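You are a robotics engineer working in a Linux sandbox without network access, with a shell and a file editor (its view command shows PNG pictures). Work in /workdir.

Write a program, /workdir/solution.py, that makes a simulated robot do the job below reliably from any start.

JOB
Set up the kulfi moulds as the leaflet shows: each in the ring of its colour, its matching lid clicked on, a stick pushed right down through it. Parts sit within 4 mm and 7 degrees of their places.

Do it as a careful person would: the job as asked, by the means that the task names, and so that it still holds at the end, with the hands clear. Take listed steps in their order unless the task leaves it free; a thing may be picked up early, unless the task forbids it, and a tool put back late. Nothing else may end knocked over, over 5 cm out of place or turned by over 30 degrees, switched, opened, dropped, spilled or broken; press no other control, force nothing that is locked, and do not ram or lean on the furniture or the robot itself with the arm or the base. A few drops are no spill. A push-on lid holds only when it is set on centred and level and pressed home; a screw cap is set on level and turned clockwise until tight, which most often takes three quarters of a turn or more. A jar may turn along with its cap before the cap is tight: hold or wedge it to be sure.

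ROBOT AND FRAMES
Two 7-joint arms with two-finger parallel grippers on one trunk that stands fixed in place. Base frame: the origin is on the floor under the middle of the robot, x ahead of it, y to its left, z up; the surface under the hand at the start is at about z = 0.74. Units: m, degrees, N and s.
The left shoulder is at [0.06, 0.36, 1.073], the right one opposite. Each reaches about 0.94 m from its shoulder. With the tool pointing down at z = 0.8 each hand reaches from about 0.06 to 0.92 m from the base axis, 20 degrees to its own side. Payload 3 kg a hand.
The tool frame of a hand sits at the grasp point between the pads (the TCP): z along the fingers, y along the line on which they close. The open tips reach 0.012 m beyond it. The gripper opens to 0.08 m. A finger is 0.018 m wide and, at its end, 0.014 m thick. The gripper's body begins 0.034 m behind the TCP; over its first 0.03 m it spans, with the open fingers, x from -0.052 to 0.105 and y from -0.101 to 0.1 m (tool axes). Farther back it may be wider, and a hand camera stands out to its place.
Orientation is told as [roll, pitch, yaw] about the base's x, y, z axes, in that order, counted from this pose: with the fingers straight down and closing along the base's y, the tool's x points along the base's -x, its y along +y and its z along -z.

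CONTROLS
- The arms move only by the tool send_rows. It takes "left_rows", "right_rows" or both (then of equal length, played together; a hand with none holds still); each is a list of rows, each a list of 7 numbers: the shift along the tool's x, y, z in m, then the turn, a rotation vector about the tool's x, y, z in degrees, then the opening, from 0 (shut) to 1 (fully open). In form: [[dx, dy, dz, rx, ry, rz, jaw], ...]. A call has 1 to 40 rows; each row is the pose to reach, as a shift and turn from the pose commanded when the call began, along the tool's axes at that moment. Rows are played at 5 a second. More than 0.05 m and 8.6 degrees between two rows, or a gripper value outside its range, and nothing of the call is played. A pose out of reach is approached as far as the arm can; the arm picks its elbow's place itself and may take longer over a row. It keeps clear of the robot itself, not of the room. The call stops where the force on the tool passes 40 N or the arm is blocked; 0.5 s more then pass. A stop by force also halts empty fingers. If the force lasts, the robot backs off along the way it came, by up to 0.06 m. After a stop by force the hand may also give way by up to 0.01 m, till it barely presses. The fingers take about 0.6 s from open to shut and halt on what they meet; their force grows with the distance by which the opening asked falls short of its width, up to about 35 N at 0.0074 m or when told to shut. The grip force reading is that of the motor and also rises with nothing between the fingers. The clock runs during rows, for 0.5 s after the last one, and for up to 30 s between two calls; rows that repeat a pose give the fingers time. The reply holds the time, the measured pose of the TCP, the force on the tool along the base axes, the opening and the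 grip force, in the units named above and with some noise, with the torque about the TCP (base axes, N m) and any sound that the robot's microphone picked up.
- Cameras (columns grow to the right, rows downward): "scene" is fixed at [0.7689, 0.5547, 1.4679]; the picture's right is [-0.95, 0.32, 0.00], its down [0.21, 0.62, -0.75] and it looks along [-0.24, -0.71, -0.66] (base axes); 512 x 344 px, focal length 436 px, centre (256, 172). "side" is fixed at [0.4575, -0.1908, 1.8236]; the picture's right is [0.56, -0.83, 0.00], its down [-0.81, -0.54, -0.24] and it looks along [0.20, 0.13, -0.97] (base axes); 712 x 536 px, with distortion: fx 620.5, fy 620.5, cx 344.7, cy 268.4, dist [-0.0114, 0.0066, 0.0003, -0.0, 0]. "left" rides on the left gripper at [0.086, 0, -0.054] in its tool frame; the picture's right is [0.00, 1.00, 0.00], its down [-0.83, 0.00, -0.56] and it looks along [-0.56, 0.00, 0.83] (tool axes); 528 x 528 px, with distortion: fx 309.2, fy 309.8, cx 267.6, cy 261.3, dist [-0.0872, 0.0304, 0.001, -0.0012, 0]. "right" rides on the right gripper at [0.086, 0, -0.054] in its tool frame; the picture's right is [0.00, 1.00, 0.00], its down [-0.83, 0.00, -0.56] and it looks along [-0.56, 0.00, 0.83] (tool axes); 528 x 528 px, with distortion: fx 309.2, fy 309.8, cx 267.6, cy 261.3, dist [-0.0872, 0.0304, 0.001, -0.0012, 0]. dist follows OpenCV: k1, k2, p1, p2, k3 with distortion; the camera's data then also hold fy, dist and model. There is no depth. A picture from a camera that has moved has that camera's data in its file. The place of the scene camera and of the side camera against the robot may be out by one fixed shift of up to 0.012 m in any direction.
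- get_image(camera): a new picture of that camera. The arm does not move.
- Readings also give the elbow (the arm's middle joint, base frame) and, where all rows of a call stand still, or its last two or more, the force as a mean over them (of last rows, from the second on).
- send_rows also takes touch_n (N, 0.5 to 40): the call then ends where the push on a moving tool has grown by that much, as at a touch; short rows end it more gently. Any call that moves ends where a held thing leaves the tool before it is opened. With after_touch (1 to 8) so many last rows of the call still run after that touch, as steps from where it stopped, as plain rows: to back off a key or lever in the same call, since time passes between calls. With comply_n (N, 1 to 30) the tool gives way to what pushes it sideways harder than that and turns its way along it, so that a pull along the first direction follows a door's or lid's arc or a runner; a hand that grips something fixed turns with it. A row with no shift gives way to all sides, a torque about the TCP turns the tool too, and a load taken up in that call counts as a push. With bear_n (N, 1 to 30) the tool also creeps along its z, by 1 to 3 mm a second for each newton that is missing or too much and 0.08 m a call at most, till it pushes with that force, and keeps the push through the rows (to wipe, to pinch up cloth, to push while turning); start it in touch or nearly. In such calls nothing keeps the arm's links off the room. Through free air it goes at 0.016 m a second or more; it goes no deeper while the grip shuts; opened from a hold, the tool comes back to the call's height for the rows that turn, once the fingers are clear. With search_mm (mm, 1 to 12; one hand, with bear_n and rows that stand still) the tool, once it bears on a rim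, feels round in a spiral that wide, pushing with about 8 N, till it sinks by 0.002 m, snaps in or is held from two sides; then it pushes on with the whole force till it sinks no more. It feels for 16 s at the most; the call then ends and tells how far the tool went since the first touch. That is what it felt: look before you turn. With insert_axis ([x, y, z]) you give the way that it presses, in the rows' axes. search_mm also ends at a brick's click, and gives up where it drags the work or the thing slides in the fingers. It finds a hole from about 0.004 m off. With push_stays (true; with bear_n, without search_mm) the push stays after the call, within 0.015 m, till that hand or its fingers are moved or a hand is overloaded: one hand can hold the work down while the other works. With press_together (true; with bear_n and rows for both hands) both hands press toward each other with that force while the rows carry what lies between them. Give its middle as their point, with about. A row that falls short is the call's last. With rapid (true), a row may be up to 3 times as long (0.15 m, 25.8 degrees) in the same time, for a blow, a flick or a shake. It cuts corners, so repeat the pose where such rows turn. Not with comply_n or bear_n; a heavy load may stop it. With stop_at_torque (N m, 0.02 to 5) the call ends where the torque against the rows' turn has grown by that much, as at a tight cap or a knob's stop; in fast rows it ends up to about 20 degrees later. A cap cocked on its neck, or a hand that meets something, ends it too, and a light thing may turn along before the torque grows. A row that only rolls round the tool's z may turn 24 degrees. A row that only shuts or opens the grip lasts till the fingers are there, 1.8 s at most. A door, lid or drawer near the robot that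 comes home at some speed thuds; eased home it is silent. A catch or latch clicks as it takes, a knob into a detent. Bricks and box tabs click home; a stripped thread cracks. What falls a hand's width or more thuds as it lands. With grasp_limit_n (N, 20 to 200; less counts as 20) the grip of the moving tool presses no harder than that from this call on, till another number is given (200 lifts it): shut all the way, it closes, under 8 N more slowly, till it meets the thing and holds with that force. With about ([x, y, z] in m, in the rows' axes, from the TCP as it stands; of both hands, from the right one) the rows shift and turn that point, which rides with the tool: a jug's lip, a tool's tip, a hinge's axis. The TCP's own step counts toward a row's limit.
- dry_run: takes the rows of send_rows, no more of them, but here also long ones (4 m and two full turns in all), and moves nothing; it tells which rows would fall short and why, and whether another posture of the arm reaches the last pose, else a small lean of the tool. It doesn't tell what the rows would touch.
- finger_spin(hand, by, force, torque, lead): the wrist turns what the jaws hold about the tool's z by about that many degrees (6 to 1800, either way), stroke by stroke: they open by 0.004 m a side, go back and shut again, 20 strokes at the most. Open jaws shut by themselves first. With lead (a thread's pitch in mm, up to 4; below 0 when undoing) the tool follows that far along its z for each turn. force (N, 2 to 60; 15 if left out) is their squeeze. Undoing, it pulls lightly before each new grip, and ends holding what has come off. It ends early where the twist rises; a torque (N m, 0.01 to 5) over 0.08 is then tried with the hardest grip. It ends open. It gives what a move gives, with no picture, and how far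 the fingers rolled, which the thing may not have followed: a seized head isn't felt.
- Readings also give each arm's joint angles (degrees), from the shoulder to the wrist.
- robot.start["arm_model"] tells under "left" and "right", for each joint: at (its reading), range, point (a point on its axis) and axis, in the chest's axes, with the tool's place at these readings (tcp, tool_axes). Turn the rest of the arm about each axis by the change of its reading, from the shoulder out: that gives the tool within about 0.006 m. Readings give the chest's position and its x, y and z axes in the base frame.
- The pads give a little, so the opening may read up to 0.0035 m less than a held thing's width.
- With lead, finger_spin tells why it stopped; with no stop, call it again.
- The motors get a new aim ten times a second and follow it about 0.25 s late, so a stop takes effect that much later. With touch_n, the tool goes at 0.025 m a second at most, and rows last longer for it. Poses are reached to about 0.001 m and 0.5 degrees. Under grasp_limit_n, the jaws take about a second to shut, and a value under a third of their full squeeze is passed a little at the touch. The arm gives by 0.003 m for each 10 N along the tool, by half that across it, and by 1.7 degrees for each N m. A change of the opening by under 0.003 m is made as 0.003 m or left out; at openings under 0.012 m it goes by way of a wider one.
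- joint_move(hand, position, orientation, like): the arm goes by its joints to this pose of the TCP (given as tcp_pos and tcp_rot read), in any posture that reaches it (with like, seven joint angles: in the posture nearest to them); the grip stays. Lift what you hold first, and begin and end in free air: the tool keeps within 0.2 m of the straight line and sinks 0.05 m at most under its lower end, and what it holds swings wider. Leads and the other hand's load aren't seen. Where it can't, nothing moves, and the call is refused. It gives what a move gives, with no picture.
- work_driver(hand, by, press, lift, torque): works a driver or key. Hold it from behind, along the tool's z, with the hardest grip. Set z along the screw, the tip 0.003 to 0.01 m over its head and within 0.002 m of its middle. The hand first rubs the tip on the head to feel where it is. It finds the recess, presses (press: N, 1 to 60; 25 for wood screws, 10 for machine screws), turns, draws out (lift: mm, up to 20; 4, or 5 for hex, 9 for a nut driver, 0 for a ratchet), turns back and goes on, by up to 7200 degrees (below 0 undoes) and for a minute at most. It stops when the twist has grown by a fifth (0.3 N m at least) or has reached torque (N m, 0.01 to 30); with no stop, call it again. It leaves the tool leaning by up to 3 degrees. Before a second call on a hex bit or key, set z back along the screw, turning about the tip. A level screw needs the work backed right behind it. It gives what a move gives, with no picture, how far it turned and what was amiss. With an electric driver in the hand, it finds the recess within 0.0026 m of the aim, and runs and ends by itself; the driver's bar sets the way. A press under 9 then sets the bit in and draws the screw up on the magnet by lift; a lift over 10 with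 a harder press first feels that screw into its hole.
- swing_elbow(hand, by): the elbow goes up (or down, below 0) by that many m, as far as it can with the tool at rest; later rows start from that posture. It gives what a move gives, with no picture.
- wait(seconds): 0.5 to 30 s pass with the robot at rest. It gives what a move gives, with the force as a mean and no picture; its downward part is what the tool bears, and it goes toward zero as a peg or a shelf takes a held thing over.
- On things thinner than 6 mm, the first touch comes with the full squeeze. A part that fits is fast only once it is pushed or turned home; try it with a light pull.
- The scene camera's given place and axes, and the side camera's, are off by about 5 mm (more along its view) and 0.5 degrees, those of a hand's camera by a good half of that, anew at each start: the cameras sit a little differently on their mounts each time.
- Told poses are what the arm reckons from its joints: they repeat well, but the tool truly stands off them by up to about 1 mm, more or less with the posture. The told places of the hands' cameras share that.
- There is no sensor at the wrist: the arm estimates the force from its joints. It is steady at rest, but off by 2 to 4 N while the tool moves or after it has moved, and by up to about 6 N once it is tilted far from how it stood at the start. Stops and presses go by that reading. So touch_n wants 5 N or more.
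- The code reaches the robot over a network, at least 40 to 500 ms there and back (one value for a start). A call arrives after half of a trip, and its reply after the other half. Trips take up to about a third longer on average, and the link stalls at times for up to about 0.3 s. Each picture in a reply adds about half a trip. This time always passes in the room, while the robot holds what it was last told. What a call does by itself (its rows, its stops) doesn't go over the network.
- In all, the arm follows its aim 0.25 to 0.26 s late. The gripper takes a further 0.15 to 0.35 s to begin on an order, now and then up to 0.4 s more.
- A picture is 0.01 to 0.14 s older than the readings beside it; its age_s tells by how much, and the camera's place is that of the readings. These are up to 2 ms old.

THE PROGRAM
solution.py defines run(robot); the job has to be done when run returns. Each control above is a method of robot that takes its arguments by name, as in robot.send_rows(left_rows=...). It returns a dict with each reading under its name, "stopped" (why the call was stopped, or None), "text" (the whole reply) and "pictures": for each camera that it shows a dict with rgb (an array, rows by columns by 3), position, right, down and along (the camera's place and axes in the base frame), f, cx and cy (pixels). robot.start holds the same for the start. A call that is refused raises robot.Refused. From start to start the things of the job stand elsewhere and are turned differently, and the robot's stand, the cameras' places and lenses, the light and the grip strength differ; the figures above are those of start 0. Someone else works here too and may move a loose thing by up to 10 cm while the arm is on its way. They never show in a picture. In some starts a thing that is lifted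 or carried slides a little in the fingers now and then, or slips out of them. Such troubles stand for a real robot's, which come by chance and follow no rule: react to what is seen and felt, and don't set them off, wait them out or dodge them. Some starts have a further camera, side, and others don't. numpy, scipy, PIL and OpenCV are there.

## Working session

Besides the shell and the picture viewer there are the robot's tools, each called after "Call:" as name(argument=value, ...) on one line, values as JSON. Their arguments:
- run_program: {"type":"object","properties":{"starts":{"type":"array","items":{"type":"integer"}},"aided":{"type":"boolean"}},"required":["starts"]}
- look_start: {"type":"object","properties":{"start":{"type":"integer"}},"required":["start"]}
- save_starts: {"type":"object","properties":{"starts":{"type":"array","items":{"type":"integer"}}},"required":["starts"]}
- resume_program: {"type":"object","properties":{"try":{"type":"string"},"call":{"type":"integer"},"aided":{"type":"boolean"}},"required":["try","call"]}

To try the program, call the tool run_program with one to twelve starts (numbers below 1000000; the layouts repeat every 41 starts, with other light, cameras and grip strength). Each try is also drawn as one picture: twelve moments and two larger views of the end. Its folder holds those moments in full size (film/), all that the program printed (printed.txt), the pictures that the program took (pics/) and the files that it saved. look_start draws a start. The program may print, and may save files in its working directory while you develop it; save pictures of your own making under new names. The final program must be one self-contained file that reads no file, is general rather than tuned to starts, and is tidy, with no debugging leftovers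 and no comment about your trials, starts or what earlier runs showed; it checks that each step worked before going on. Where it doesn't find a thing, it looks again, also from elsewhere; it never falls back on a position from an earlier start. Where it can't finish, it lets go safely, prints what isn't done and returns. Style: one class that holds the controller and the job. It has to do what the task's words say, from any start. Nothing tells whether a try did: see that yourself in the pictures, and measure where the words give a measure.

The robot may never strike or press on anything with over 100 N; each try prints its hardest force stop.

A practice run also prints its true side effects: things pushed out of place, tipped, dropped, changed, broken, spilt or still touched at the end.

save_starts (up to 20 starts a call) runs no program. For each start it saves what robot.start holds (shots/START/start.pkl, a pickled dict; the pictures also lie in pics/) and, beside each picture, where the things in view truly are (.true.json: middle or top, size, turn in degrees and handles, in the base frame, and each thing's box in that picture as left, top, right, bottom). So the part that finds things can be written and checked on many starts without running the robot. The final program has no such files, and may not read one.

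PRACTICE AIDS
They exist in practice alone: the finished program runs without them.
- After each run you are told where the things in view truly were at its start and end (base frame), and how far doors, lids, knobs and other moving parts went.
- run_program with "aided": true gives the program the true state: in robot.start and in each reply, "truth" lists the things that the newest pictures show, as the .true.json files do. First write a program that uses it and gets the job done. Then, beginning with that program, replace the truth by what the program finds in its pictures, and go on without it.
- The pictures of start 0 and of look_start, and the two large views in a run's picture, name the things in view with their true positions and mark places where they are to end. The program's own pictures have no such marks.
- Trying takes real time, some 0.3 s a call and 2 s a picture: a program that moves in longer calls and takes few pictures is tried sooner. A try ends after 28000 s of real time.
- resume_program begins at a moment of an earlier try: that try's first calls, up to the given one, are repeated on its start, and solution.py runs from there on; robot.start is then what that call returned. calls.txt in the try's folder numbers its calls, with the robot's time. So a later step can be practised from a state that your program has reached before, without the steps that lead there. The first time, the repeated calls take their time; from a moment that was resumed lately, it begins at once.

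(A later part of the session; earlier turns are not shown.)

View /workdir/view/t.png

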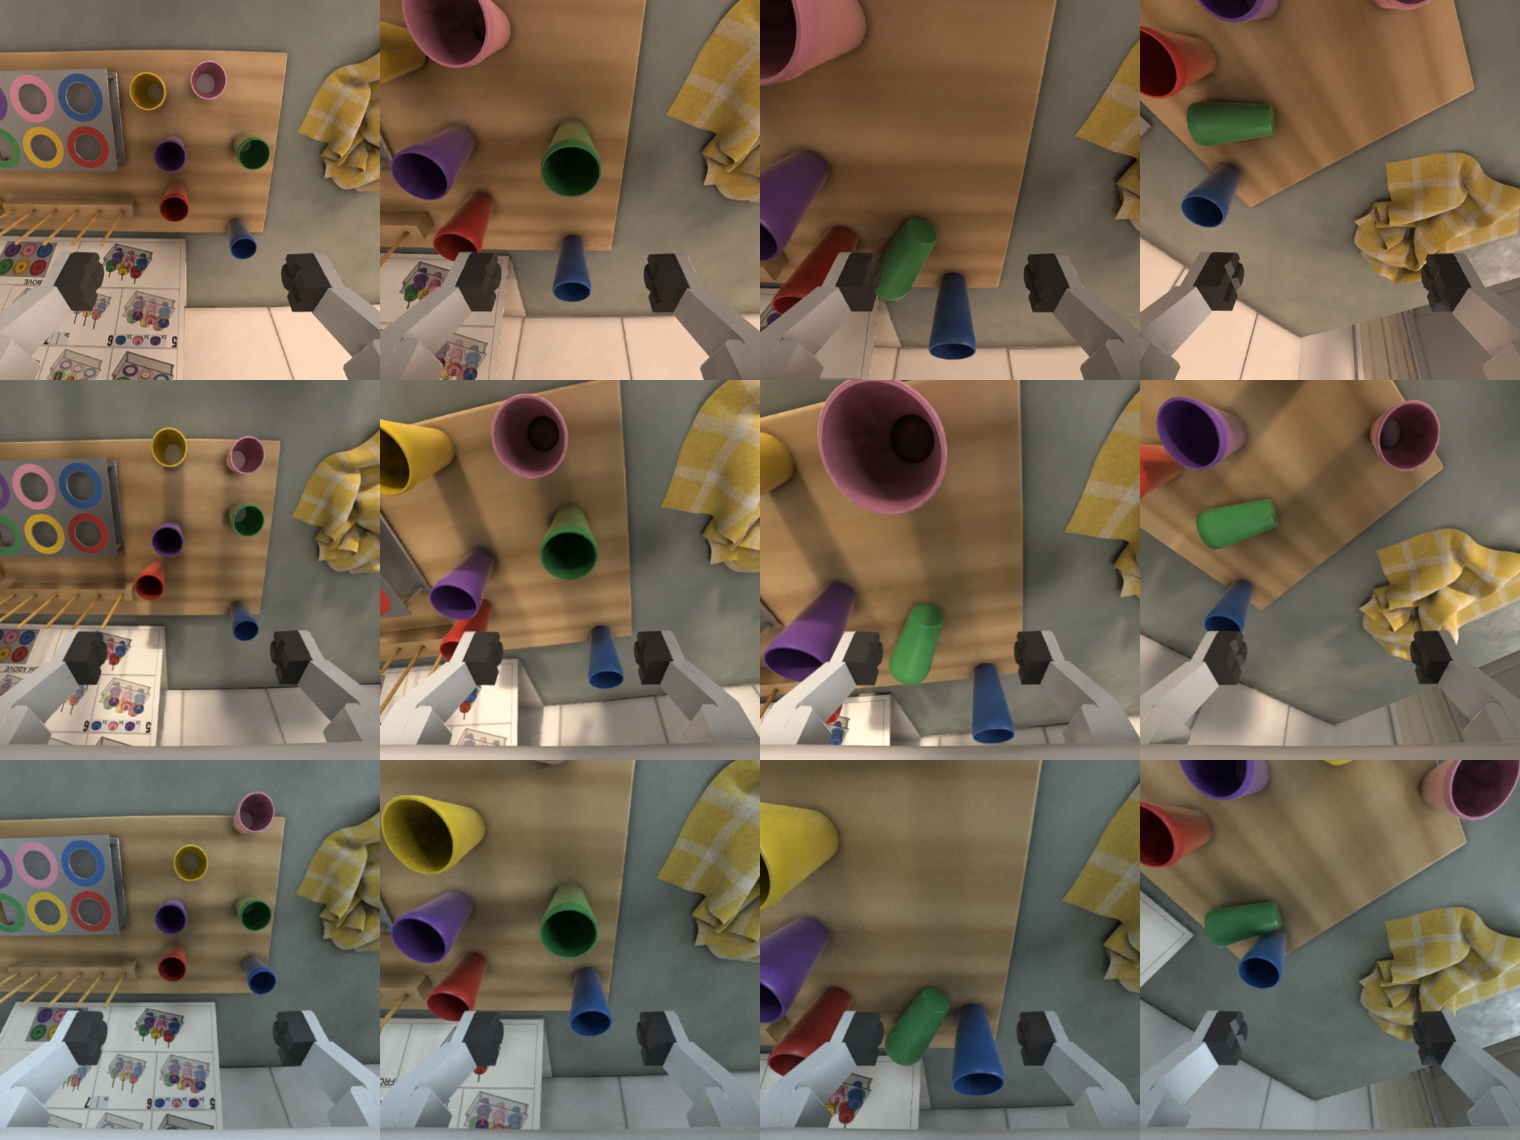

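```bash
cd /workdir && n=$(grep -n "not surely home" runs/022_start58/log.txt | head -1 | cut -d: -f1); sed -n "$((n-22)),$((n+14))p" runs/022_start58/log.txt | sed 's/ q \[[^]]*\]//' | cut -c1-170; grep "SITS green ring's stick" runs/022_start58/log.txt
```

```text
SWING 0.1
SWING 1.0
GRIP green ring's stick support 0.82 dfoot [1.9, 0.0, -3.6] dpitch 1.0 lean 0.0 err [0.3, -0.3, 3.1] true tilt 0
 459.4  send r 2 [0.6511, -0.1287, 0.9601] [20.0, 0.6] F [1.5, 0.9, -0.3] w 0.0046 30.2 foot [0.6504, -0.1287, 0.8537]   
 459.4  look 75 right
SWING -0.1
SWING -0.1
GRIP green ring's stick support 0.83 dfoot [-0.1, 0.0, -0.1] dpitch -0.0 lean 0.3 err [-0.3, -0.3, 3.2] true tilt 1
 461.7  send r 7 [0.6507, -0.128, 0.9457] [20.0, 0.6] F [0.8, 1.5, -0.1] w 0.0046 29.7 foot [0.6501, -0.1279, 0.8394] 6.0 STOP stopped in row 7 (right hand): the force on
 461.7  look 76 right
SWING -0.2
 465.4  send r 14 [0.6512, -0.1274, 0.9028] [20.0, 0.7] F [0.4, 1.4, 5.4] w 0.0046 29.7 foot [0.6508, -0.1273, 0.7965]   
 468.4  send r 12 [0.6517, -0.1278, 0.8676] [20.0, 0.7] F [1.0, -0.2, 6.5] w 0.0046 29.6 foot [0.6513, -0.1277, 0.7613]   
 469.7  send r 3 [0.6519, -0.1276, 0.8676] [20.0, 0.7] F [-0.1, -0.8, 11.3] w 0.0046 30.3 foot [0.6515, -0.1275, 0.7613]   
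 470.9  send r 3 [0.6524, -0.1272, 0.8677] [20.0, 0.7] F [-1.9, -1.6, 17.1] w 0.0046 30.2 foot [0.652, -0.1271, 0.7614]   
 472.2  send r 3 [0.653, -0.1271, 0.8676] [20.0, 1.0] F [-3.5, -0.5, 23.5] w 0.0046 30.5 foot [0.6531, -0.1268, 0.7613]   
 473.4  send r 3 [0.6534, -0.1269, 0.8676] [20.0, 1.2] F [-4.2, -0.6, 26.9] w 0.0046 30.1 foot [0.6539, -0.1264, 0.7613]   
 474.7  send r 3 [0.6536, -0.1268, 0.8676] [20.0, 1.4] F [-4.5, -1.5, 32.4] w 0.0046 30.2 foot [0.6545, -0.1264, 0.7613]   
 476.5  send r 6 [0.6523, -0.1278, 0.8672] [20.0, 0.9] F [2.3, 1.8, 3.6] w 0.0046 30.1 foot [0.6523, -0.1275, 0.7609]   
BORE green ring's stick False home 0.8644
 478.6  send r 3 [0.6523, -0.1279, 0.8672] [20.0, 0.9] F [1.4, 1.2, -0.9] w 0.0198 0.1    
 480.6  send r 7 [0.6512, -0.1281, 0.9341] [20.0, 0.6] F [1.5, 0.9, -1.5] w 0.0198 0.0    
 480.6 SETBACK the green ring's stick is not surely home
PRESS_HOME green ring's stick loose [0.6523, -0.1275, 0.8234] lean 0 az 9 err [2.3, 0.5, -74.6] true tilt 1
 482.3  send r 2 [0.6563, -0.1263, 0.9288] [20.0, 0.0] F [1.2, 0.3, 0.3] w 0.0 23.2    
 485.2  send r 12 [0.6568, -0.126, 0.8954] [20.0, -0.1] F [1.0, 1.6, 0.5] w 0.0 24.0  6.0 STOP stopped in row 11 (right hand): the force on the tool changed by as much as
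 486.5  send r 3 [0.6573, -0.1258, 0.8954] [20.0, 0.1] F [0.2, 0.6, 6.4] w 0.0 23.4    
 487.7  send r 3 [0.6572, -0.1256, 0.8954] [20.0, 0.0] F [0.3, 1.2, 3.6] w 0.0 23.0    
BORE green ring's stick True home 0.8950
 489.5  send r 6 [0.6563, -0.1261, 0.9343] [20.0, 0.0] F [1.5, 0.8, -1.2] w 0.0 23.5    
PLAN yellow ring's stick right top depth 0.027 aside 0.0 yaw 50 tilt 0 pitch 0   0.1s
 491.3  send r 5 [0.767, -0.1201, 0.9591] [50.0, 0.0] F [0.4, 0.4, -0.3] w 0.0221 0.0    
 491.3  look 77 right
SIGHT True support 0.72 yellow ring's stick loose [0.7661, -0.1197, 0.8115] lean 0 az 10 err [0.1, 0.3, 0.5] true tilt 0
 493.4  send r 6 [0.7671, -0.1194, 0.899] [50.0, 0.0] F [0.6, 1.0, 1.0] w 0.0221 0.0    
 493.4  look 78 right
SIGHT True support 0.94 yellow ring's stick loose [0.7667, -0.1195, 0.8115] lean 0 az 10 err [0.7, 0.5, 0.5] true tilt 0
SITS green ring's stick True support 0.75 [0.0, -0.2, -0.1] lean 0.3 err [-0.9, 0.0, -0.6] true tilt 0
```

```bash
cd /workdir && grep -h -B1 "stick lost" runs/022_start6[05]/log.txt | cut -c1-170;  for s in 60 65; do grep -B3 "CHANGED.*stick lost" runs/022_start$s/log.txt | grep look; done
```

```text
 716.5  look 111 right
SIGHT False support 0.34 purple ring's stick lost [0.7634, -0.0403, 0.8115] lean 0 az 99 err [-2.6, -0.3, 0.5] true tilt 0
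  CHANGED loose [0.7634, -0.0405, 0.749] -> purple ring's stick lost [0.7634, -0.0403, 0.8115] lean 0 az 99 err [-2.6, -0.3, 0.5] true tilt 0
--
 508.1  look 72 right
SIGHT False support 0.36 green ring's stick lost [0.8125, -0.2591, 0.8115] lean 0 az 180 err [-3.5, 0.9, 0.5] true tilt 0
  CHANGED loose [0.8126, -0.2591, 0.749] -> green ring's stick lost [0.8125, -0.2591, 0.8115] lean 0 az 180 err [-3.5, 0.9, 0.5] true tilt 0
--
 561.0  look 82 right
SIGHT False support 0.31 yellow ring's stick lost [0.8132, -0.2183, 0.8115] lean 0 az -164 err [-2.8, 1.7, 0.5] true tilt 0
  CHANGED loose [0.8133, -0.2183, 0.749] -> yellow ring's stick lost [0.8132, -0.2183, 0.8115] lean 0 az -164 err [-2.8, 1.7, 0.5] true tilt 0
 716.5  look 111 right
 508.1  look 72 right
 561.0  look 82 right
```

```bash
cd /workdir; ls; cat tools/build.sh; wc -l src/*.py clean.py solution.py; df -h . | tail -1
```

```text
clean.py
pics
runs
shots
solution.py
solution_dbg_016.py
src
src_v1
src_v2
src_v3
src_v4
start0
tools
view
#!/bin/bash
cd /workdir
cat src/a_head.py src/b_see.py src/c_move.py src/d_job.py > clean.py
if [ "$1" = clean ]; then cp clean.py solution.py; else cat clean.py src/z_debug.py $1 > solution.py; fi
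python3 -m pyflakes clean.py 2>/dev/null; python3 -c "import ast;ast.parse(open('solution.py').read())"; wc -l clean.py
   705 src/a_head.py
   280 src/b_see.py
   357 src/c_move.py
   554 src/d_job.py
    30 src/y_exp.py
    35 src/y_inject.py
   123 src/z_debug.py
  1896 clean.py
  2019 solution.py
  5999 total
/dev/vda        252G   31G   51G  38% /
```

```bash
cd /workdir; cat src/a_head.py
```

```text
"""Sets up the kulfi moulds: moulds into their rings, lids clicked on, sticks pushed down.

Parts are found by fitting their outlines to the hand cameras' pictures. A hand pose is
[x, y, z, yaw, tilt]: the fingers always close along a level line, and a tilt about that line
extends the reach. Lengths are in metres and angles in degrees.
"""
import contextlib
import functools
import itertools
from types import SimpleNamespace

import cv2
import numpy as np
from scipy.optimize import linear_sum_assignment
from scipy.spatial.transform import Rotation

HANDS = ("left", "right")
UP = np.array([0.0, 0.0, 1.0])
TOOL_DOWN = np.diag([-1.0, 1.0, -1.0])

TABLE = 0.74
BOARD = TABLE + 0.009
PLATE = BOARD + 0.049
WORK_SPACE = np.array([[0.28, -0.80, TABLE - 0.012], [1.00, 0.80, PLATE + 0.11]])

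# The leaflet fills the far row of rings and then the near one, each from right to left.
RING_PITCH, RING_RADIUS = 0.068, 0.031
RING_SLOTS = RING_PITCH * np.array([[row, column] for row in (0.5, -0.5) for column in (-1, 0, 1)])
RACK_HALF_SIZE = (0.071, 0.109)
FLOOR = [0.0, 0.0, 0.0, 2.0, 2.0, 0.0, 0.0]

# pieces: convex solids of revolution as (radius, height) profiles; mouth: the opening's edge;
# seat: the foot's height in the rack, and entered: one that it only gets under if it is in its
# opening; hover: the foot's height over that opening for the first look, and rise: the hand's way
# down from there. A part is held by its top end, or by its base when it has fallen over.
# depths: how far the fingers may cover it from that end; width: its width there;
# opening, release: the fingers' opening for taking it and for letting go.
SHAPES = {
    "mould": SimpleNamespace(
        pieces=[[(0.0145, 0.0), (0.022, 0.066), (0.022, 0.075)]], mouth=(0.0205, 0.075),
        radius=0.022, length=0.075, seat=PLATE - 0.043, entered=PLATE - 0.040, hover=0.045, rise=0.09, squeeze=20,
        top=SimpleNamespace(depths=[0.024], width=0.043, opening=0.064, release=0.056),
        base=SimpleNamespace(depths=[0.037, 0.027], width=0.035, opening=0.066, release=0.056)),
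    "lid": SimpleNamespace(
        pieces=[[(0.025, 0.0), (0.025, 0.0105), (0.024, 0.0118)], [(0.007, 0.0118), (0.007, 0.0253)]],
        mouth=(0.005, 0.0253),
        radius=0.025, length=0.0253, seat=PLATE + 0.0228, entered=PLATE + 0.0275, hover=0.065, rise=0.075, squeeze=200,
        top=SimpleNamespace(depths=[0.0115, 0.006], width=0.014, opening=0.036, release=0.030),
        base=SimpleNamespace(depths=[0.009], width=0.049, opening=0.070, release=0.066)),
    "stick": SimpleNamespace(
        pieces=[[(0.0025, 0.0), (0.0025, 0.125)]], mouth=None,
        radius=0.0025, length=0.125, seat=PLATE - 0.040, entered=PLATE + 0.046, hover=0.045, rise=0.135, squeeze=200,
        top=SimpleNamespace(depths=[0.027], width=0.005, opening=0.022, release=0.020),
        base=SimpleNamespace(depths=[0.07, 0.055, 0.083, 0.04, 0.025], width=0.005, opening=0.022, release=0.022)),
}
HOLDER_HEIGHT = 0.025

# The gripper's body, cable box, camera, camera bracket and wrist as (low, high) boxes in the tool frame.
HAND_BOXES = np.array([[(-0.024, -0.103, -0.100), (0.024, 0.103, -0.034)],
                       [(-0.054, -0.020, -0.090), (-0.025, 0.020, -0.042)],
                       [(0.068, -0.022, -0.085), (0.110, 0.022, -0.044)],
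                       [(0.025, -0.008, -0.070), (0.070, 0.008, -0.062)],
                       [(-0.090, -0.090, -0.115), (0.090, 0.090, -0.115)]])
FULL_OPENING = 0.08
FINGERTIP = 0.012
ARM_GIVE = 0.0005
SPARE_REACH = 0.007
TRAVEL_GAP, LEAST_GAP = 0.018, 0.002
HOVER, LOW_HOVER = 0.10, 0.04
MEETING_POINT = np.array([0.47, 0.0, 0.95])
YAWS = np.arange(-240.0, 241.0, 10.0)
TILTS = (0.0, 7.0, -7.0, 14.0, -14.0, 21.0, -21.0, 28.0, -28.0)
SEARCH_OFFSETS = [(0.0, 0.0)] + [(x, y) for x in (0.12, -0.10) for y in (-0.5, -0.25, 0.0, 0.25, 0.5)]
HAND_OVER_PITCH = 56.0
HAND_OVER_COST, DETOUR_COST = 6.0, 12.0
MAX_STEPS = 24
SEAT_TOLERANCE, ASKEW = 0.0075, 3.5

# Hue range and least saturation, after balancing the picture on the wooden board.
HUES = {"purple": (-100, -38, 0.2), "pink": (-30, 14, 0.17), "red": (-6, 18, 0.35),
        "yellow": (37, 58, 0.57), "green": (85, 150, 0.17), "blue": (205, 245, 0.25),
        "bamboo": (24, 46, 0.36)}
COLOURS = [colour for colour in HUES if colour != "bamboo"]
WOOD_RGB, BODY_RGB = np.float32([[1.26, 1.0, 0.70], [1.04, 1.0, 0.97]])


def changed(thing, **fields):
    """A copy of a namespace with some fields replaced."""
    return SimpleNamespace(**{**vars(thing), **fields})


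def other_hand(hand):
    return HANDS[1 - HANDS.index(hand)]


def unit(vectors):
    return vectors / np.maximum(np.linalg.norm(vectors, axis=-1, keepdims=True), 1e-12)


def turned(rotation_vector):
    return cv2.Rodrigues(np.asarray(rotation_vector, float))[0]


def heading(yaw):
    """The level unit vector at a yaw."""
    return np.array([np.cos(np.radians(yaw)), np.sin(np.radians(yaw)), 0.0])


def tool_axes(pose):
    """The tool's axes as columns; a positive tilt swings the fingertips along the heading."""
    return turned(np.radians(pose[3]) * UP) @ turned([0.0, -np.radians(pose[4]), 0.0]) @ TOOL_DOWN


def shifted(pose, vector):
    return pose + np.append(vector, [0.0, 0.0])


def bearing(vector):
    return np.degrees(np.arctan2(vector[1], vector[0]))


def lean(axis):
    """Degrees between an axis and the vertical."""
    return np.degrees(np.arccos(np.clip(axis[2], -1.0, 1.0)))


def pitch(axis):
    """The tilt at which a hand holds upright an axis that is given in its tool frame."""
    return (np.degrees(np.arctan2(-axis[0], -axis[2])) + 175.0) % 360.0 - 175.0


def middle(part):
    return part.foot + part.axis * SHAPES[part.kind].length / 2.0


def lowest(part):
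    return np.vstack(solids(part))[:, 2].min()


def reversed_part(part):
    return changed(part, foot=2.0 * middle(part) - part.foot, axis=-part.axis)


def directions(count):
    """Unit vectors spread evenly over all directions."""
    heights, angles = np.linspace(1.0, -1.0, count), np.pi * (3.0 - np.sqrt(5.0)) * np.arange(count)
    radii = np.sqrt(1.0 - heights ** 2)
    return np.column_stack([radii * np.cos(angles), radii * np.sin(angles), heights])


def crosswise(axis):
    """Two unit vectors square to an axis and to each other."""
    first = unit(np.cross(axis, [1.0, 0.0, 0.0] if abs(axis[0]) < 0.8 else UP))
    return np.array([first, np.cross(axis, first)])


def circle(centre, axis, radius, count=48):
    angles = np.linspace(0.0, 2.0 * np.pi, count, endpoint=False)
    return centre + radius * np.column_stack([np.cos(angles), np.sin(angles)]) @ crosswise(axis)


def solid_points(kind, foot, axis, count=48):
    """Points on the edge circles of a part, one array for each convex piece."""
    return [np.vstack([circle(foot + height * axis, axis, radius, count) for radius, height in piece])
            for piece in SHAPES[kind].pieces]


def solids(part, count=24):
    return solid_points(part.kind, part.foot, part.axis, count)


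def filling(part):
    """Points spread through a part."""
    centre = middle(part)
    return (centre + np.linspace(0.1, 1.0, 7)[:, None, None] * (np.vstack(solids(part, 12)) - centre)).reshape(-1, 3)


def finger_boxes(opening):
    """Both fingers as (low, high) boxes in the tool frame."""
    half = opening / 2.0
    sections = [(0.009, 0.0, 0.0145, -0.007, 0.012), (0.0095, 0.006, 0.020, -0.016, -0.007),
                (0.0105, 0.008, 0.027, -0.040, -0.016)]
    return [((-x, side * (half + inner), top), (x, side * (half + outer), tip))
            for side in (-1, 1) for x, inner, outer, top, tip in sections]


def hand_points(opening):
    """Points on the fingers and the rest of the hand, in the tool frame."""
    boxes = [(box, 0.005) for box in finger_boxes(opening)] + [(box, 0.010) for box in HAND_BOXES]
    points = []
    for (low, high), spacing in boxes:
        ticks = [np.linspace(a, b, int(np.ceil(abs(b - a) / spacing)) + 1) for a, b in zip(low, high)]
        grid = np.array(list(itertools.product(*ticks)))
        points.append(grid[np.isclose(grid[:, 0], low[0]) | np.isclose(grid[:, 0], high[0])
                           | np.isclose(grid[:, 2], high[2])])
    return np.vstack(points)


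def finger_lead(axis):
    """How far the fingertips reach from the TCP along an axis that is given in the tool frame."""
    return FINGERTIP * abs(axis[2]) + 0.009 * abs(axis[0])


def grasp_pose(part, grasp):
    """The pose in which the fingers cover a part to the grasp's depth, clear of what it lies on."""
    shape, pose = SHAPES[part.kind], np.array([0.0, 0.0, 0.0, grasp.yaw, grasp.tilt])
    lead = finger_lead(part.axis @ tool_axes(pose))
    if grasp.hold is shape.top:
        return shifted(pose, part.foot + (shape.length - grasp.depth + lead) * part.axis)
    pose[:3] = part.foot + (grasp.depth - lead) * part.axis + 0.004 * (UP - part.axis[2] * part.axis)
    pose[2] = max(pose[2], lowest(part) + finger_lead(UP @ tool_axes(pose)))
    return shifted(pose, grasp.aside * heading(grasp.yaw + 90.0))


def grasp_opening(grasp):
    return grasp.hold.opening + 2.0 * abs(grasp.aside)


def pinched(part, position, axes):
    """A part's foot and axis, in the tool frame, once the closing fingers have lined it up."""
    covered = (position - part.foot) @ part.axis
    nearest, axis = np.array([part.foot + covered * part.axis - position, part.axis]) @ axes * [1.0, 0.0, 1.0]
    return nearest - covered * unit(axis), unit(axis)


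def carried(part, grip, position, axes):
    """A part as it lies in a tool with some pose."""
    return changed(part, foot=position + axes @ grip[0], axis=axes @ grip[1])


def way_out(part, grasp):
    """The direction from which the fingers come at a part."""
    return part.axis if grasp.hold is SHAPES[part.kind].top else UP


def clears_palm(part, grasp):
    """Whether a grasp keeps a part out of the hand's boxes."""
    pose = grasp_pose(part, grasp)
    points = ((filling(part) - pose[:3]) @ tool_axes(pose))[:, None]
    return not np.all((points > HAND_BOXES[:, 0] - 0.006) & (points < HAND_BOXES[:, 1] + 0.006), axis=2).any()


def can_pass(kind, grip):
    """Whether a part that is held by its base offers its top end to another hand, clear of the palm."""
    return pitch(grip[1]) > HAND_OVER_PITCH and (grip[0] + SHAPES[kind].length * grip[1])[2] > -0.028


def pressing_spots(part):
    """Places on the upper side of a fallen part."""
    if part.kind == "lid":
        points = np.vstack(solids(part))
        return [points[points[:, 2] > points[:, 2].max() - 0.002].mean(axis=0)]
    radii, heights = np.array(SHAPES[part.kind].pieces[0]).T
    return [part.foot + height * part.axis + np.interp(height, heights, radii) * unit(UP - part.axis[2] * part.axis)
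            for height in np.linspace(0.05, 0.95, 4) * heights[-1]]


def top_grip(kind, angle):
    """The foot and axis, in the tool frame, of a part held by its top end at a pitch."""
    shape, axis = SHAPES[kind], UP @ tool_axes([0.0, 0.0, 0.0, 0.0, angle])
    return -(shape.length - shape.top.depths[0] + finger_lead(axis)) * axis, axis


def holding_pose(grip, foot, yaw):
    """The pose that holds a gripped part upright with its foot at a place."""
    pose = np.array([0.0, 0.0, 0.0, yaw, pitch(grip[1])])
    return shifted(pose, foot - tool_axes(pose) @ grip[0])


def columns(part):
    """Rounded upright boxes that enclose a part's pieces, and are too thick to pass between the hand's points."""
    found = []
    for piece in SHAPES[part.kind].pieces:
        radii, heights = np.array(piece).T
        centre, half = part.foot + part.axis * (heights[0] + heights[-1]) / 2.0, part.axis * np.ptp(heights) / 2.0
        top = centre[2] + abs(half[2]) + radii.max() * np.linalg.norm(part.axis[:2])
        found.append([*centre[:2], bearing(half), np.linalg.norm(half[:2]), 0.0, max(radii.max(), 0.0055), top])
    return found


def column_offsets(points, boxes):
    """How far each point lies beside and above each of some rounded upright boxes.

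    A column is [x, y, yaw, half length, half width, corner radius, top].
    """
    x, y, yaw, half_length, half_width, radius, top = np.array(boxes).T
    dx, dy = points[:, 0, None] - x, points[:, 1, None] - y
    cos, sin = np.cos(np.radians(yaw)), np.sin(np.radians(yaw))
    along, across = np.abs(dx * cos + dy * sin) - half_length, np.abs(dy * cos - dx * sin) - half_width
    beside = np.hypot(np.maximum(along, 0.0), np.maximum(across, 0.0)) + np.minimum(np.maximum(along, across), 0.0)
    return beside - radius, points[:, 2, None] - top


def clearance(part, boxes, shift=0.0):
    """The gap between a shifted part and some columns, or less than zero by how deep it is in them."""
    return np.maximum(*column_offsets(filling(part) + shift, boxes)).min()


def hue_planes(image):
    """Hue, saturation and value, with the hue's wrap between blue and purple."""
    hue, saturation, value = cv2.split(cv2.cvtColor(image, cv2.COLOR_RGB2HSV))
    return (hue + 105.0) % 360.0 - 105.0, saturation, value


def wooden(image):
    """A mask of the pixels that have the board's colour."""
    hue, saturation, _ = hue_planes(image)
    return (hue > 23) & (hue < 39) & (saturation > 0.3) & (saturation < 0.62)


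def gain_for(pixels, colour):
    """The channel gains that give some pixels a colour."""
    pixels = pixels.reshape(-1, 3) + 0.5
    return colour / np.median(pixels / pixels[:, 1:2], axis=0)


def project(view, points):
    """Pixel places of points in the base frame."""
    local = (points - view.position) @ view.axes
    depth = np.maximum(local[..., 2], 1e-3)
    x, y = np.clip(local[..., 0] / depth, -2.0, 2.0), np.clip(local[..., 1] / depth, -2.0, 2.0)
    k1, k2, p1, p2, k3 = view.distortion
    r2 = x * x + y * y
    gain = 1.0 + r2 * (k1 + r2 * (k2 + r2 * k3))
    return view.centre + view.focal * np.stack([x * gain + 2 * p1 * x * y + p2 * (r2 + 2 * x * x),
                                                y * gain + p1 * (r2 + 2 * y * y) + 2 * p2 * x * y], -1)


def ray(view, pixel):
    flat = ((np.asarray(pixel, float) - view.centre) / view.focal).reshape(1, 1, 2)
    return unit(view.axes @ np.append(cv2.undistortPoints(flat, np.eye(3), view.distortion), 1.0))


def on_plane(view, pixel, height):
    """Where a pixel's ray meets the level plane at a height."""
    along = ray(view, pixel)
    return view.position + along * (height - view.position[2]) / min(along[2], -1e-3)


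def triangulate(sightings):
    """The point nearest to the rays of some (view, pixel) pairs, and by how much they miss it."""
    across = np.array([np.eye(3) - np.outer(ray(*sighting), ray(*sighting)) for sighting in sightings])
    eyes = np.array([view.position for view, _ in sightings])
    point = np.linalg.lstsq(np.vstack(across), np.einsum("kij,kj->ki", across, eyes).ravel(), rcond=None)[0]
    return point, np.linalg.norm(np.einsum("kij,kj->ki", across, point - eyes), axis=1).max()


def in_work_space(point):
< truncated lines 350-411 >
...(view, ends), axis=0), axis=1) / spacing, least)
        along = np.concatenate([[0.0], np.cumsum(steps)])
        at = np.linspace(0.0, along[-1], int(np.clip(along[-1], 12, 200)), endpoint=False)
        loop = np.stack([np.interp(at, along, ends[:, i]) for i in range(3)], axis=1)
        pixels = project(view, loop)
        shown = np.ones(len(loop), bool)
        for other in hulls:
            if other is not hull:
                shown &= sample(painted(view, [other]), pixels) < 0.1
        points.append(loop[shown])
        normals.append(loop_normals(pixels)[shown])
    return np.vstack(points), np.vstack(normals)


def shown_share(view, part):
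    """How much of a part's outline is not hidden in a view."""
    pixels = project(view, outline(view, part.kind, part.foot, part.axis)[0])
    return np.mean(sample(view.hidden, pixels, outside=1.0) < 0.1)


def find_edges(view, pixels, normals, reach, colour):
    """Seeks along each normal the edge where a colour ends, or with no colour where dark ends.

    Returns how far along the normals the edges lie, and how sure each one is.
    """
    offsets = np.arange(-reach - 2.5, reach + 2.6, 0.5)
    lines = pixels[:, None] + offsets[:, None] * normals[:, None]
    profile = sample(view.features, lines)
    change = profile[:, 4:] - profile[:, :-4]
    strength = np.linalg.norm(change, axis=2) if colour else np.maximum(1.5 * change[..., 2], 0.0)
    score = strength[:, 2:-2] * np.exp(-0.5 * (offsets[4:-4] / reach) ** 2)
    if colour:
        inside = sample(view.masks[colour], lines)
        floor = 0.5 if colour == "bamboo" else 0.2
        score *= floor + np.clip(inside[:, :-8] - inside[:, 8:], 0.0, 1.0)
    around = score.argmax(axis=1)[:, None] + np.arange(5)
    peak = np.take_along_axis(strength, around, axis=1)
    mass = np.maximum(peak - 0.6 * peak.max(axis=1, keepdims=True), 1e-6)
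    shift = (mass * offsets[2:-2][around]).sum(axis=1) / mass.sum(axis=1)
    crest = np.maximum(peak[:, 0], peak[:, 4]) < peak.max(axis=1)
    return shift, np.clip((peak[:, 2] - 2.0) / 10.0, 0.0, 1.0) * crest


def fit_edges(marks, spread, reaches):
    """Fits a model's parameters to edges in pictures, by robust Gauss-Newton steps.

    marks(x) lists groups (view, normals, colour, pixels), where pixels(x) places the group's
    marks in the view. spread is each parameter's expected size. Returns the parameters and the
    share of the visible marks that lie on an edge.
    """
    spread = np.asarray(spread, float)
    x, support = np.zeros(len(spread)), 0.0
    for reach in reaches:
        slopes, shifts, weights = [], [], []
        for view, normals, colour, pixels in marks(x):
            at = pixels(x)
            shown = sample(view.hidden, at, outside=1.0) < 0.1
            if shown.any():
                shift, weight = find_edges(view, at[shown], normals[shown], reach, colour)
                slope = [((pixels(x + 1e-3 * step) - at) * normals).sum(axis=1) for step in np.diag(spread)]
                slopes.append(1e3 * np.array(slope).T[shown])
                shifts.append(shift)
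                weights.append(weight)
        if sum(map(len, shifts)) < 10:
            return x, 0.0
        slopes, shifts, weights = np.vstack(slopes), np.concatenate(shifts), np.concatenate(weights)
        step = np.zeros(len(x))
        for scale in np.geomspace(reach, max(0.5, reach / 6.0), 6):
            trust = weights / (1.0 + ((shifts - slopes @ step) / scale) ** 2) ** 2
            step = np.linalg.solve(slopes.T @ (trust[:, None] * slopes) + np.eye(len(x)),
                                   slopes.T @ (trust * shifts) - x / spread)
        x = x + step * spread
        support = np.mean((np.abs(shifts - slopes @ step) < 1.0) & (weights > 0.15))
    return x, support


def fit_part(views, part, shifts, turns=(), pivot=None, reaches=(8, 4, 2, 2), above=-1.0):
    """Fits a part's outline, letting it shift along and turn about the given vectors.

    Each vector's length is the expected size of that change. Only marks over the height above
    count. Returns the fitted copy, with the share of its outline that was seen as support.
    """
    shape = SHAPES[part.kind]
    pivot = middle(part) if pivot is None else pivot
    twists = np.array([np.append(shift, np.zeros(3)) for shift in shifts]
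                      + [np.append(np.zeros(3), turn) for turn in turns])

    def motion(x):
        twist = x @ twists
        return pivot + twist[:3], turned(twist[3:])

    def placed(x):
        origin, turn = motion(x)
        return origin + turn @ (part.foot - pivot), turn @ part.axis

    def group(view, x, points, normals, colour):
        origin, turn = motion(x)
        keep = points[:, 2] > above
        local = (points[keep] - origin) @ turn
        return view, normals[keep], colour, lambda y: project(view, motion(y)[0] + local @ motion(y)[1].T)

    def marks(x):
        foot, axis = placed(x)
        groups = []
        for view in views:
            groups.append(group(view, x, *outline(view, part.kind, foot, axis), part.colour))
            if shape.mouth:
                centre = foot + shape.mouth[1] * axis
                mouth, eye = circle(centre, axis, shape.mouth[0]), unit(view.position - centre)
                near = (mouth - centre) @ eye > -0.2 * shape.mouth[0]
                if eye @ axis > 0.25:
                    groups.append(group(view, x, mouth[near], loop_normals(project(view, mouth))[near], None))
        return [found for found in groups if len(found[1])]

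    x, support = fit_edges(marks, np.ones(len(twists)), reaches)
    foot, axis = placed(x)
    return changed(part, foot=foot, axis=axis, support=support)


def best_fit(fits):
    return max(fits, key=lambda fit: fit.support)


def fit_standing_stick(views, stick, spread):
    """Fits a stick that stands in its holder, where it may lean a little."""
    return fit_part(views, stick, spread * np.eye(3)[:2], 0.008 * np.eye(3)[:2],
                    stick.foot + 0.1 * stick.axis, (4, 3, 2, 2), BOARD + HOLDER_HEIGHT + 0.005)


def fit_loose(views, part, spread):
    """Fits a part that is not in the rack; one that stands on the board or table stays on it."""
    if lean(part.axis) > 8.0 or part.foot[2] > BOARD + 0.0045:
        return fit_part(views, part, np.diag([spread, spread, 0.002]), 0.03 * crosswise(part.axis))
    if part.kind == "stick":
        return fit_standing_stick(views, part, 0.002)
    rough = fit_part(views, changed(part, axis=UP), np.diag([spread, spread, 0.004]))
    sight = rough.foot - np.mean([view.position for view in views], axis=0)
    rough.foot = rough.foot + sight / sight[2] * ((TABLE if rough.foot[2] < BOARD - 0.0035 else BOARD) - rough.foot[2])
    return fit_part(views, rough, 0.002 * np.eye(3)[:2], reaches=(4, 2, 2))


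def tint_steps(view, points, span):
    """How much the tint, regardless of shade, changes round each point of a line that runs up the picture."""
    pixels = project(view, points)
    profile = np.mean([sample(view.features, pixels + [side, 0.0]) for side in (-1.5, 0.0, 1.5)], axis=0)
    tint = 60.0 * profile[:, :2] / (profile[:, 2:] + 5.0)
    return np.pad(np.linalg.norm(tint[2 * span:] - tint[:-2 * span], axis=1), span)


def first_peak(places, steps, least):
    """The place of the first step of some strength, or zero if there is none."""
    first = np.argmax(steps > least)
    return places[first + steps[first:first + 8].argmax()] if steps[first] > least else 0.0


def stick_swing(view, tip):
    """By what angle about the closing line a held stick's visible end lies off a supposed tip."""
    angles = np.arange(-20.0, 20.0, 0.15)
    arm = tip + SHAPES["stick"].radius * view.tool[:, 0] - view.tcp
    points = view.tcp + Rotation.from_rotvec(np.radians(angles)[:, None] * view.tool[:, 1]).apply(arm)
    return first_peak(angles, tint_steps(view, points, 3), 8.0)


def stick_slide(view, stick):
    """How far a held stick has slid down, from where its top end shows, and as far as its tip bears that out."""
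    shape, sight = SHAPES["stick"], stick.foot - view.position
    by_tip = (np.radians(stick_swing(view, stick.foot)) * np.linalg.norm(stick.foot - view.tcp)
              * -(sight @ stick.axis) / np.linalg.norm(np.cross(sight, stick.axis)))
    slides = np.arange(np.clip(by_tip + 0.008, 0.008, shape.top.depths[0]), -0.012, -0.0003)
    back = stick.foot - shape.radius * view.tool[:, 0]
    steps = tint_steps(view, back + (shape.length - slides[:, None]) * stick.axis, 4)
    return first_peak(slides, steps, np.clip(0.7 * steps.max(), 6.0, 14.0))


def template(view, part):
    """Masks of the pixels that should show a part's colour, and of those just around it.

    A standing mould's lower wall and inner bottom are left out, since they mirror other things.
    """
    whole = solids(part)
    inside = painted(view, whole)
    around = painted(view, whole, int(np.clip(0.12 * np.sqrt(inside.sum()), 3, 9))) - painted(view, whole, 1)
    if part.kind == "mould" and lean(part.axis) < 45.0:
        rims = [circle(part.foot + height * part.axis, part.axis, radius, 24)
                for radius, height in ((0.020, 0.05), (0.022, 0.075), (0.013, 0.002))]
        inside = painted(view, [np.vstack(rims[:2])]) * (1.0 - painted(view, rims[2:]))
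    return inside, around


def likeness(view, part):
    """How well a mould's or lid's colour fills just its outline, and how much of that shows."""
    points = np.vstack(solids(part))
    view = cropped(view, points, 12)
    inside, around = template(view, part)
    shown, mask = 1.0 - view.hidden, view.masks[part.colour]
    if (inside * shown).sum() < 40 or (around * shown).sum() < 10:
        return 0.0, 0.0
    fill = (mask * inside * shown).sum() / (inside * shown).sum()
    spill = (mask * around * shown).sum() / (around * shown).sum()
    centre = part.foot + SHAPES[part.kind].length * part.axis
    top = shown * painted(view, [circle(centre, part.axis, 0.016)]) > 0
    shade = np.median(view.value[top]) if top.any() and unit(view.position - centre) @ part.axis > 0.6 else 0.55
    doubt = np.clip(2.0 * (shade - 0.55) * (1.0 if part.kind == "mould" else -1.0), 0.0, 0.3)
    in_frame = painted(view, solids(part)).sum() / cv2.contourArea(cv2.convexHull(np.float32(project(view, points))))
    return fill - 1.5 * spill - doubt, min(in_frame, 1.0) * (inside * shown).sum() / inside.sum()


def agreement(views, part):
    """The mean likeness over the views that show a good deal of the part."""
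    scores, shares = np.array([likeness(view, part) for view in views]).T
    weights = np.where(shares > 0.45, shares, 0.0)
    return scores @ weights / (weights.sum() + 0.1)


def patches(view, colour):
    """The pixel centres of the largest patches of a colour that are about a part's size."""
    mask = cv2.morphologyEx(view.masks[colour] * (1.0 - view.hidden), cv2.MORPH_OPEN, np.ones((3, 3)))
    _, _, stats, centres = cv2.connectedComponentsWithStats(mask.astype(np.uint8))
    found = []
    for patch in 1 + np.argsort(-stats[1:, cv2.CC_STAT_AREA])[:8]:
        place = on_plane(view, centres[patch], BOARD + 0.025)
        scale = view.focal[0] / np.linalg.norm(place - view.position)
        if in_work_space(place) and 3e-4 < stats[patch, cv2.CC_STAT_AREA] / scale ** 2 < 1e-2:
            found.append(centres[patch])
    return found


def stand_on_patch(view, part, pixel):
    """A part standing on the board, where its outline is best filled by a patch of its colour."""
    half = SHAPES[part.kind].length / 2.0
    part = changed(part, foot=on_plane(view, pixel, BOARD + half) - half * UP, axis=UP)
    for _ in range(2):
        inside, around = template(view, part)
        if inside.sum() < 30 or around.sum() < 10:
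            break
        x, y, width, height = cv2.boundingRect((inside + around).astype(np.uint8))
        kernel = (inside / inside.sum() - 0.7 * around / around.sum())[y:y + height, x:x + width]
        pad = max(width, height) // 2
        mask = np.pad(np.where(view.hidden > 0, 0.4, view.masks[part.colour]).astype(np.float32), pad,
                      constant_values=0.4)
        scores = cv2.matchTemplate(mask[y:y + height + 2 * pad, x:x + width + 2 * pad],
                                   kernel.astype(np.float32), cv2.TM_CCORR)
        shift = np.array(cv2.minMaxLoc(scores)[3]) - pad
        part.foot = on_plane(view, project(view, middle(part)) + shift, BOARD + half) - half * UP
    return part


def stick_guesses(views, stick, place):
    """Poses of any attitude, round a place, in which a stick explains thin lines in all views."""
    length = SHAPES["stick"].length
    maps = [np.where(view.hidden > 0, 0.35, cv2.GaussianBlur(thin_lines(view), (0, 0), 1.0)) for view in views]

    def evidence(points):
        return np.array([sample(lines, project(view, points), 0.35) for view, lines in zip(views, maps)])

    across = np.arange(-0.16, 0.16, 0.0025)
    points = np.stack(np.meshgrid(place[0] + across, place[1] + across,
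                                  np.arange(TABLE + 0.0025, PLATE + 0.17, 0.0045)), axis=-1)
    votes = evidence(points)
    points = points[(votes.min(axis=0) > 0.3) & (np.sort(votes, axis=0)[-2] > 0.5)]
    if len(points) < 10:
        return
    first, second = points[np.random.default_rng(0).integers(len(points), size=(2, 40000))]
    apart = np.linalg.norm(first - second, axis=1)
    chosen = np.flatnonzero((apart > 0.3 * length) & (apart < length))[:4000]
    if not len(chosen):
        return
    axes = unit(first - second)[chosen]
    axes *= np.where(axes[:, 2:] < 0.0, -1.0, 1.0)
    lines = (first + second)[chosen, None] / 2.0 + axes[:, None] * np.arange(-30, 31)[:, None] * length / 30.0
    kernel = np.concatenate([np.full(3, -0.06), np.full(31, 1.0 / 31.0), np.full(3, -0.06)])
    scores = np.lib.stride_tricks.sliding_window_view(evidence(lines).mean(axis=0), len(kernel), axis=1) @ kernel
    feet = lines[np.arange(len(lines)), 3 + scores.argmax(axis=1)]
    scores, middles = scores.max(axis=1), feet + axes * length / 2.0
    for _ in range(4):
        best = scores.argmax()
        if scores[best] > 0.4:
            yield changed(stick, foot=feet[best], axis=axes[best])
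        scores[np.linalg.norm(middles - middles[best], axis=1) < 0.015] = 0.0


def climb(views, part):
    """Shifts and turns a supposed mould or lid for as long as its agreement grows."""
    best, half = agreement(views, part), SHAPES[part.kind].length / 2.0
    for step in (0.008, 0.008, 0.008, 0.004, 0.004, 0.002):
        for k, sign in itertools.product(range(5), (step, -step)):
            centre = middle(part) + (sign * np.eye(3)[k] if k < 3 else 0.0)
            axis = part.axis if k < 3 else unit(part.axis + 30.0 * sign * crosswise(part.axis)[k - 3])
            trial = changed(part, foot=centre - half * axis, axis=axis)
            score = agreement(views, trial)
            if score > best:
                best, part = score, trial
    return part
```

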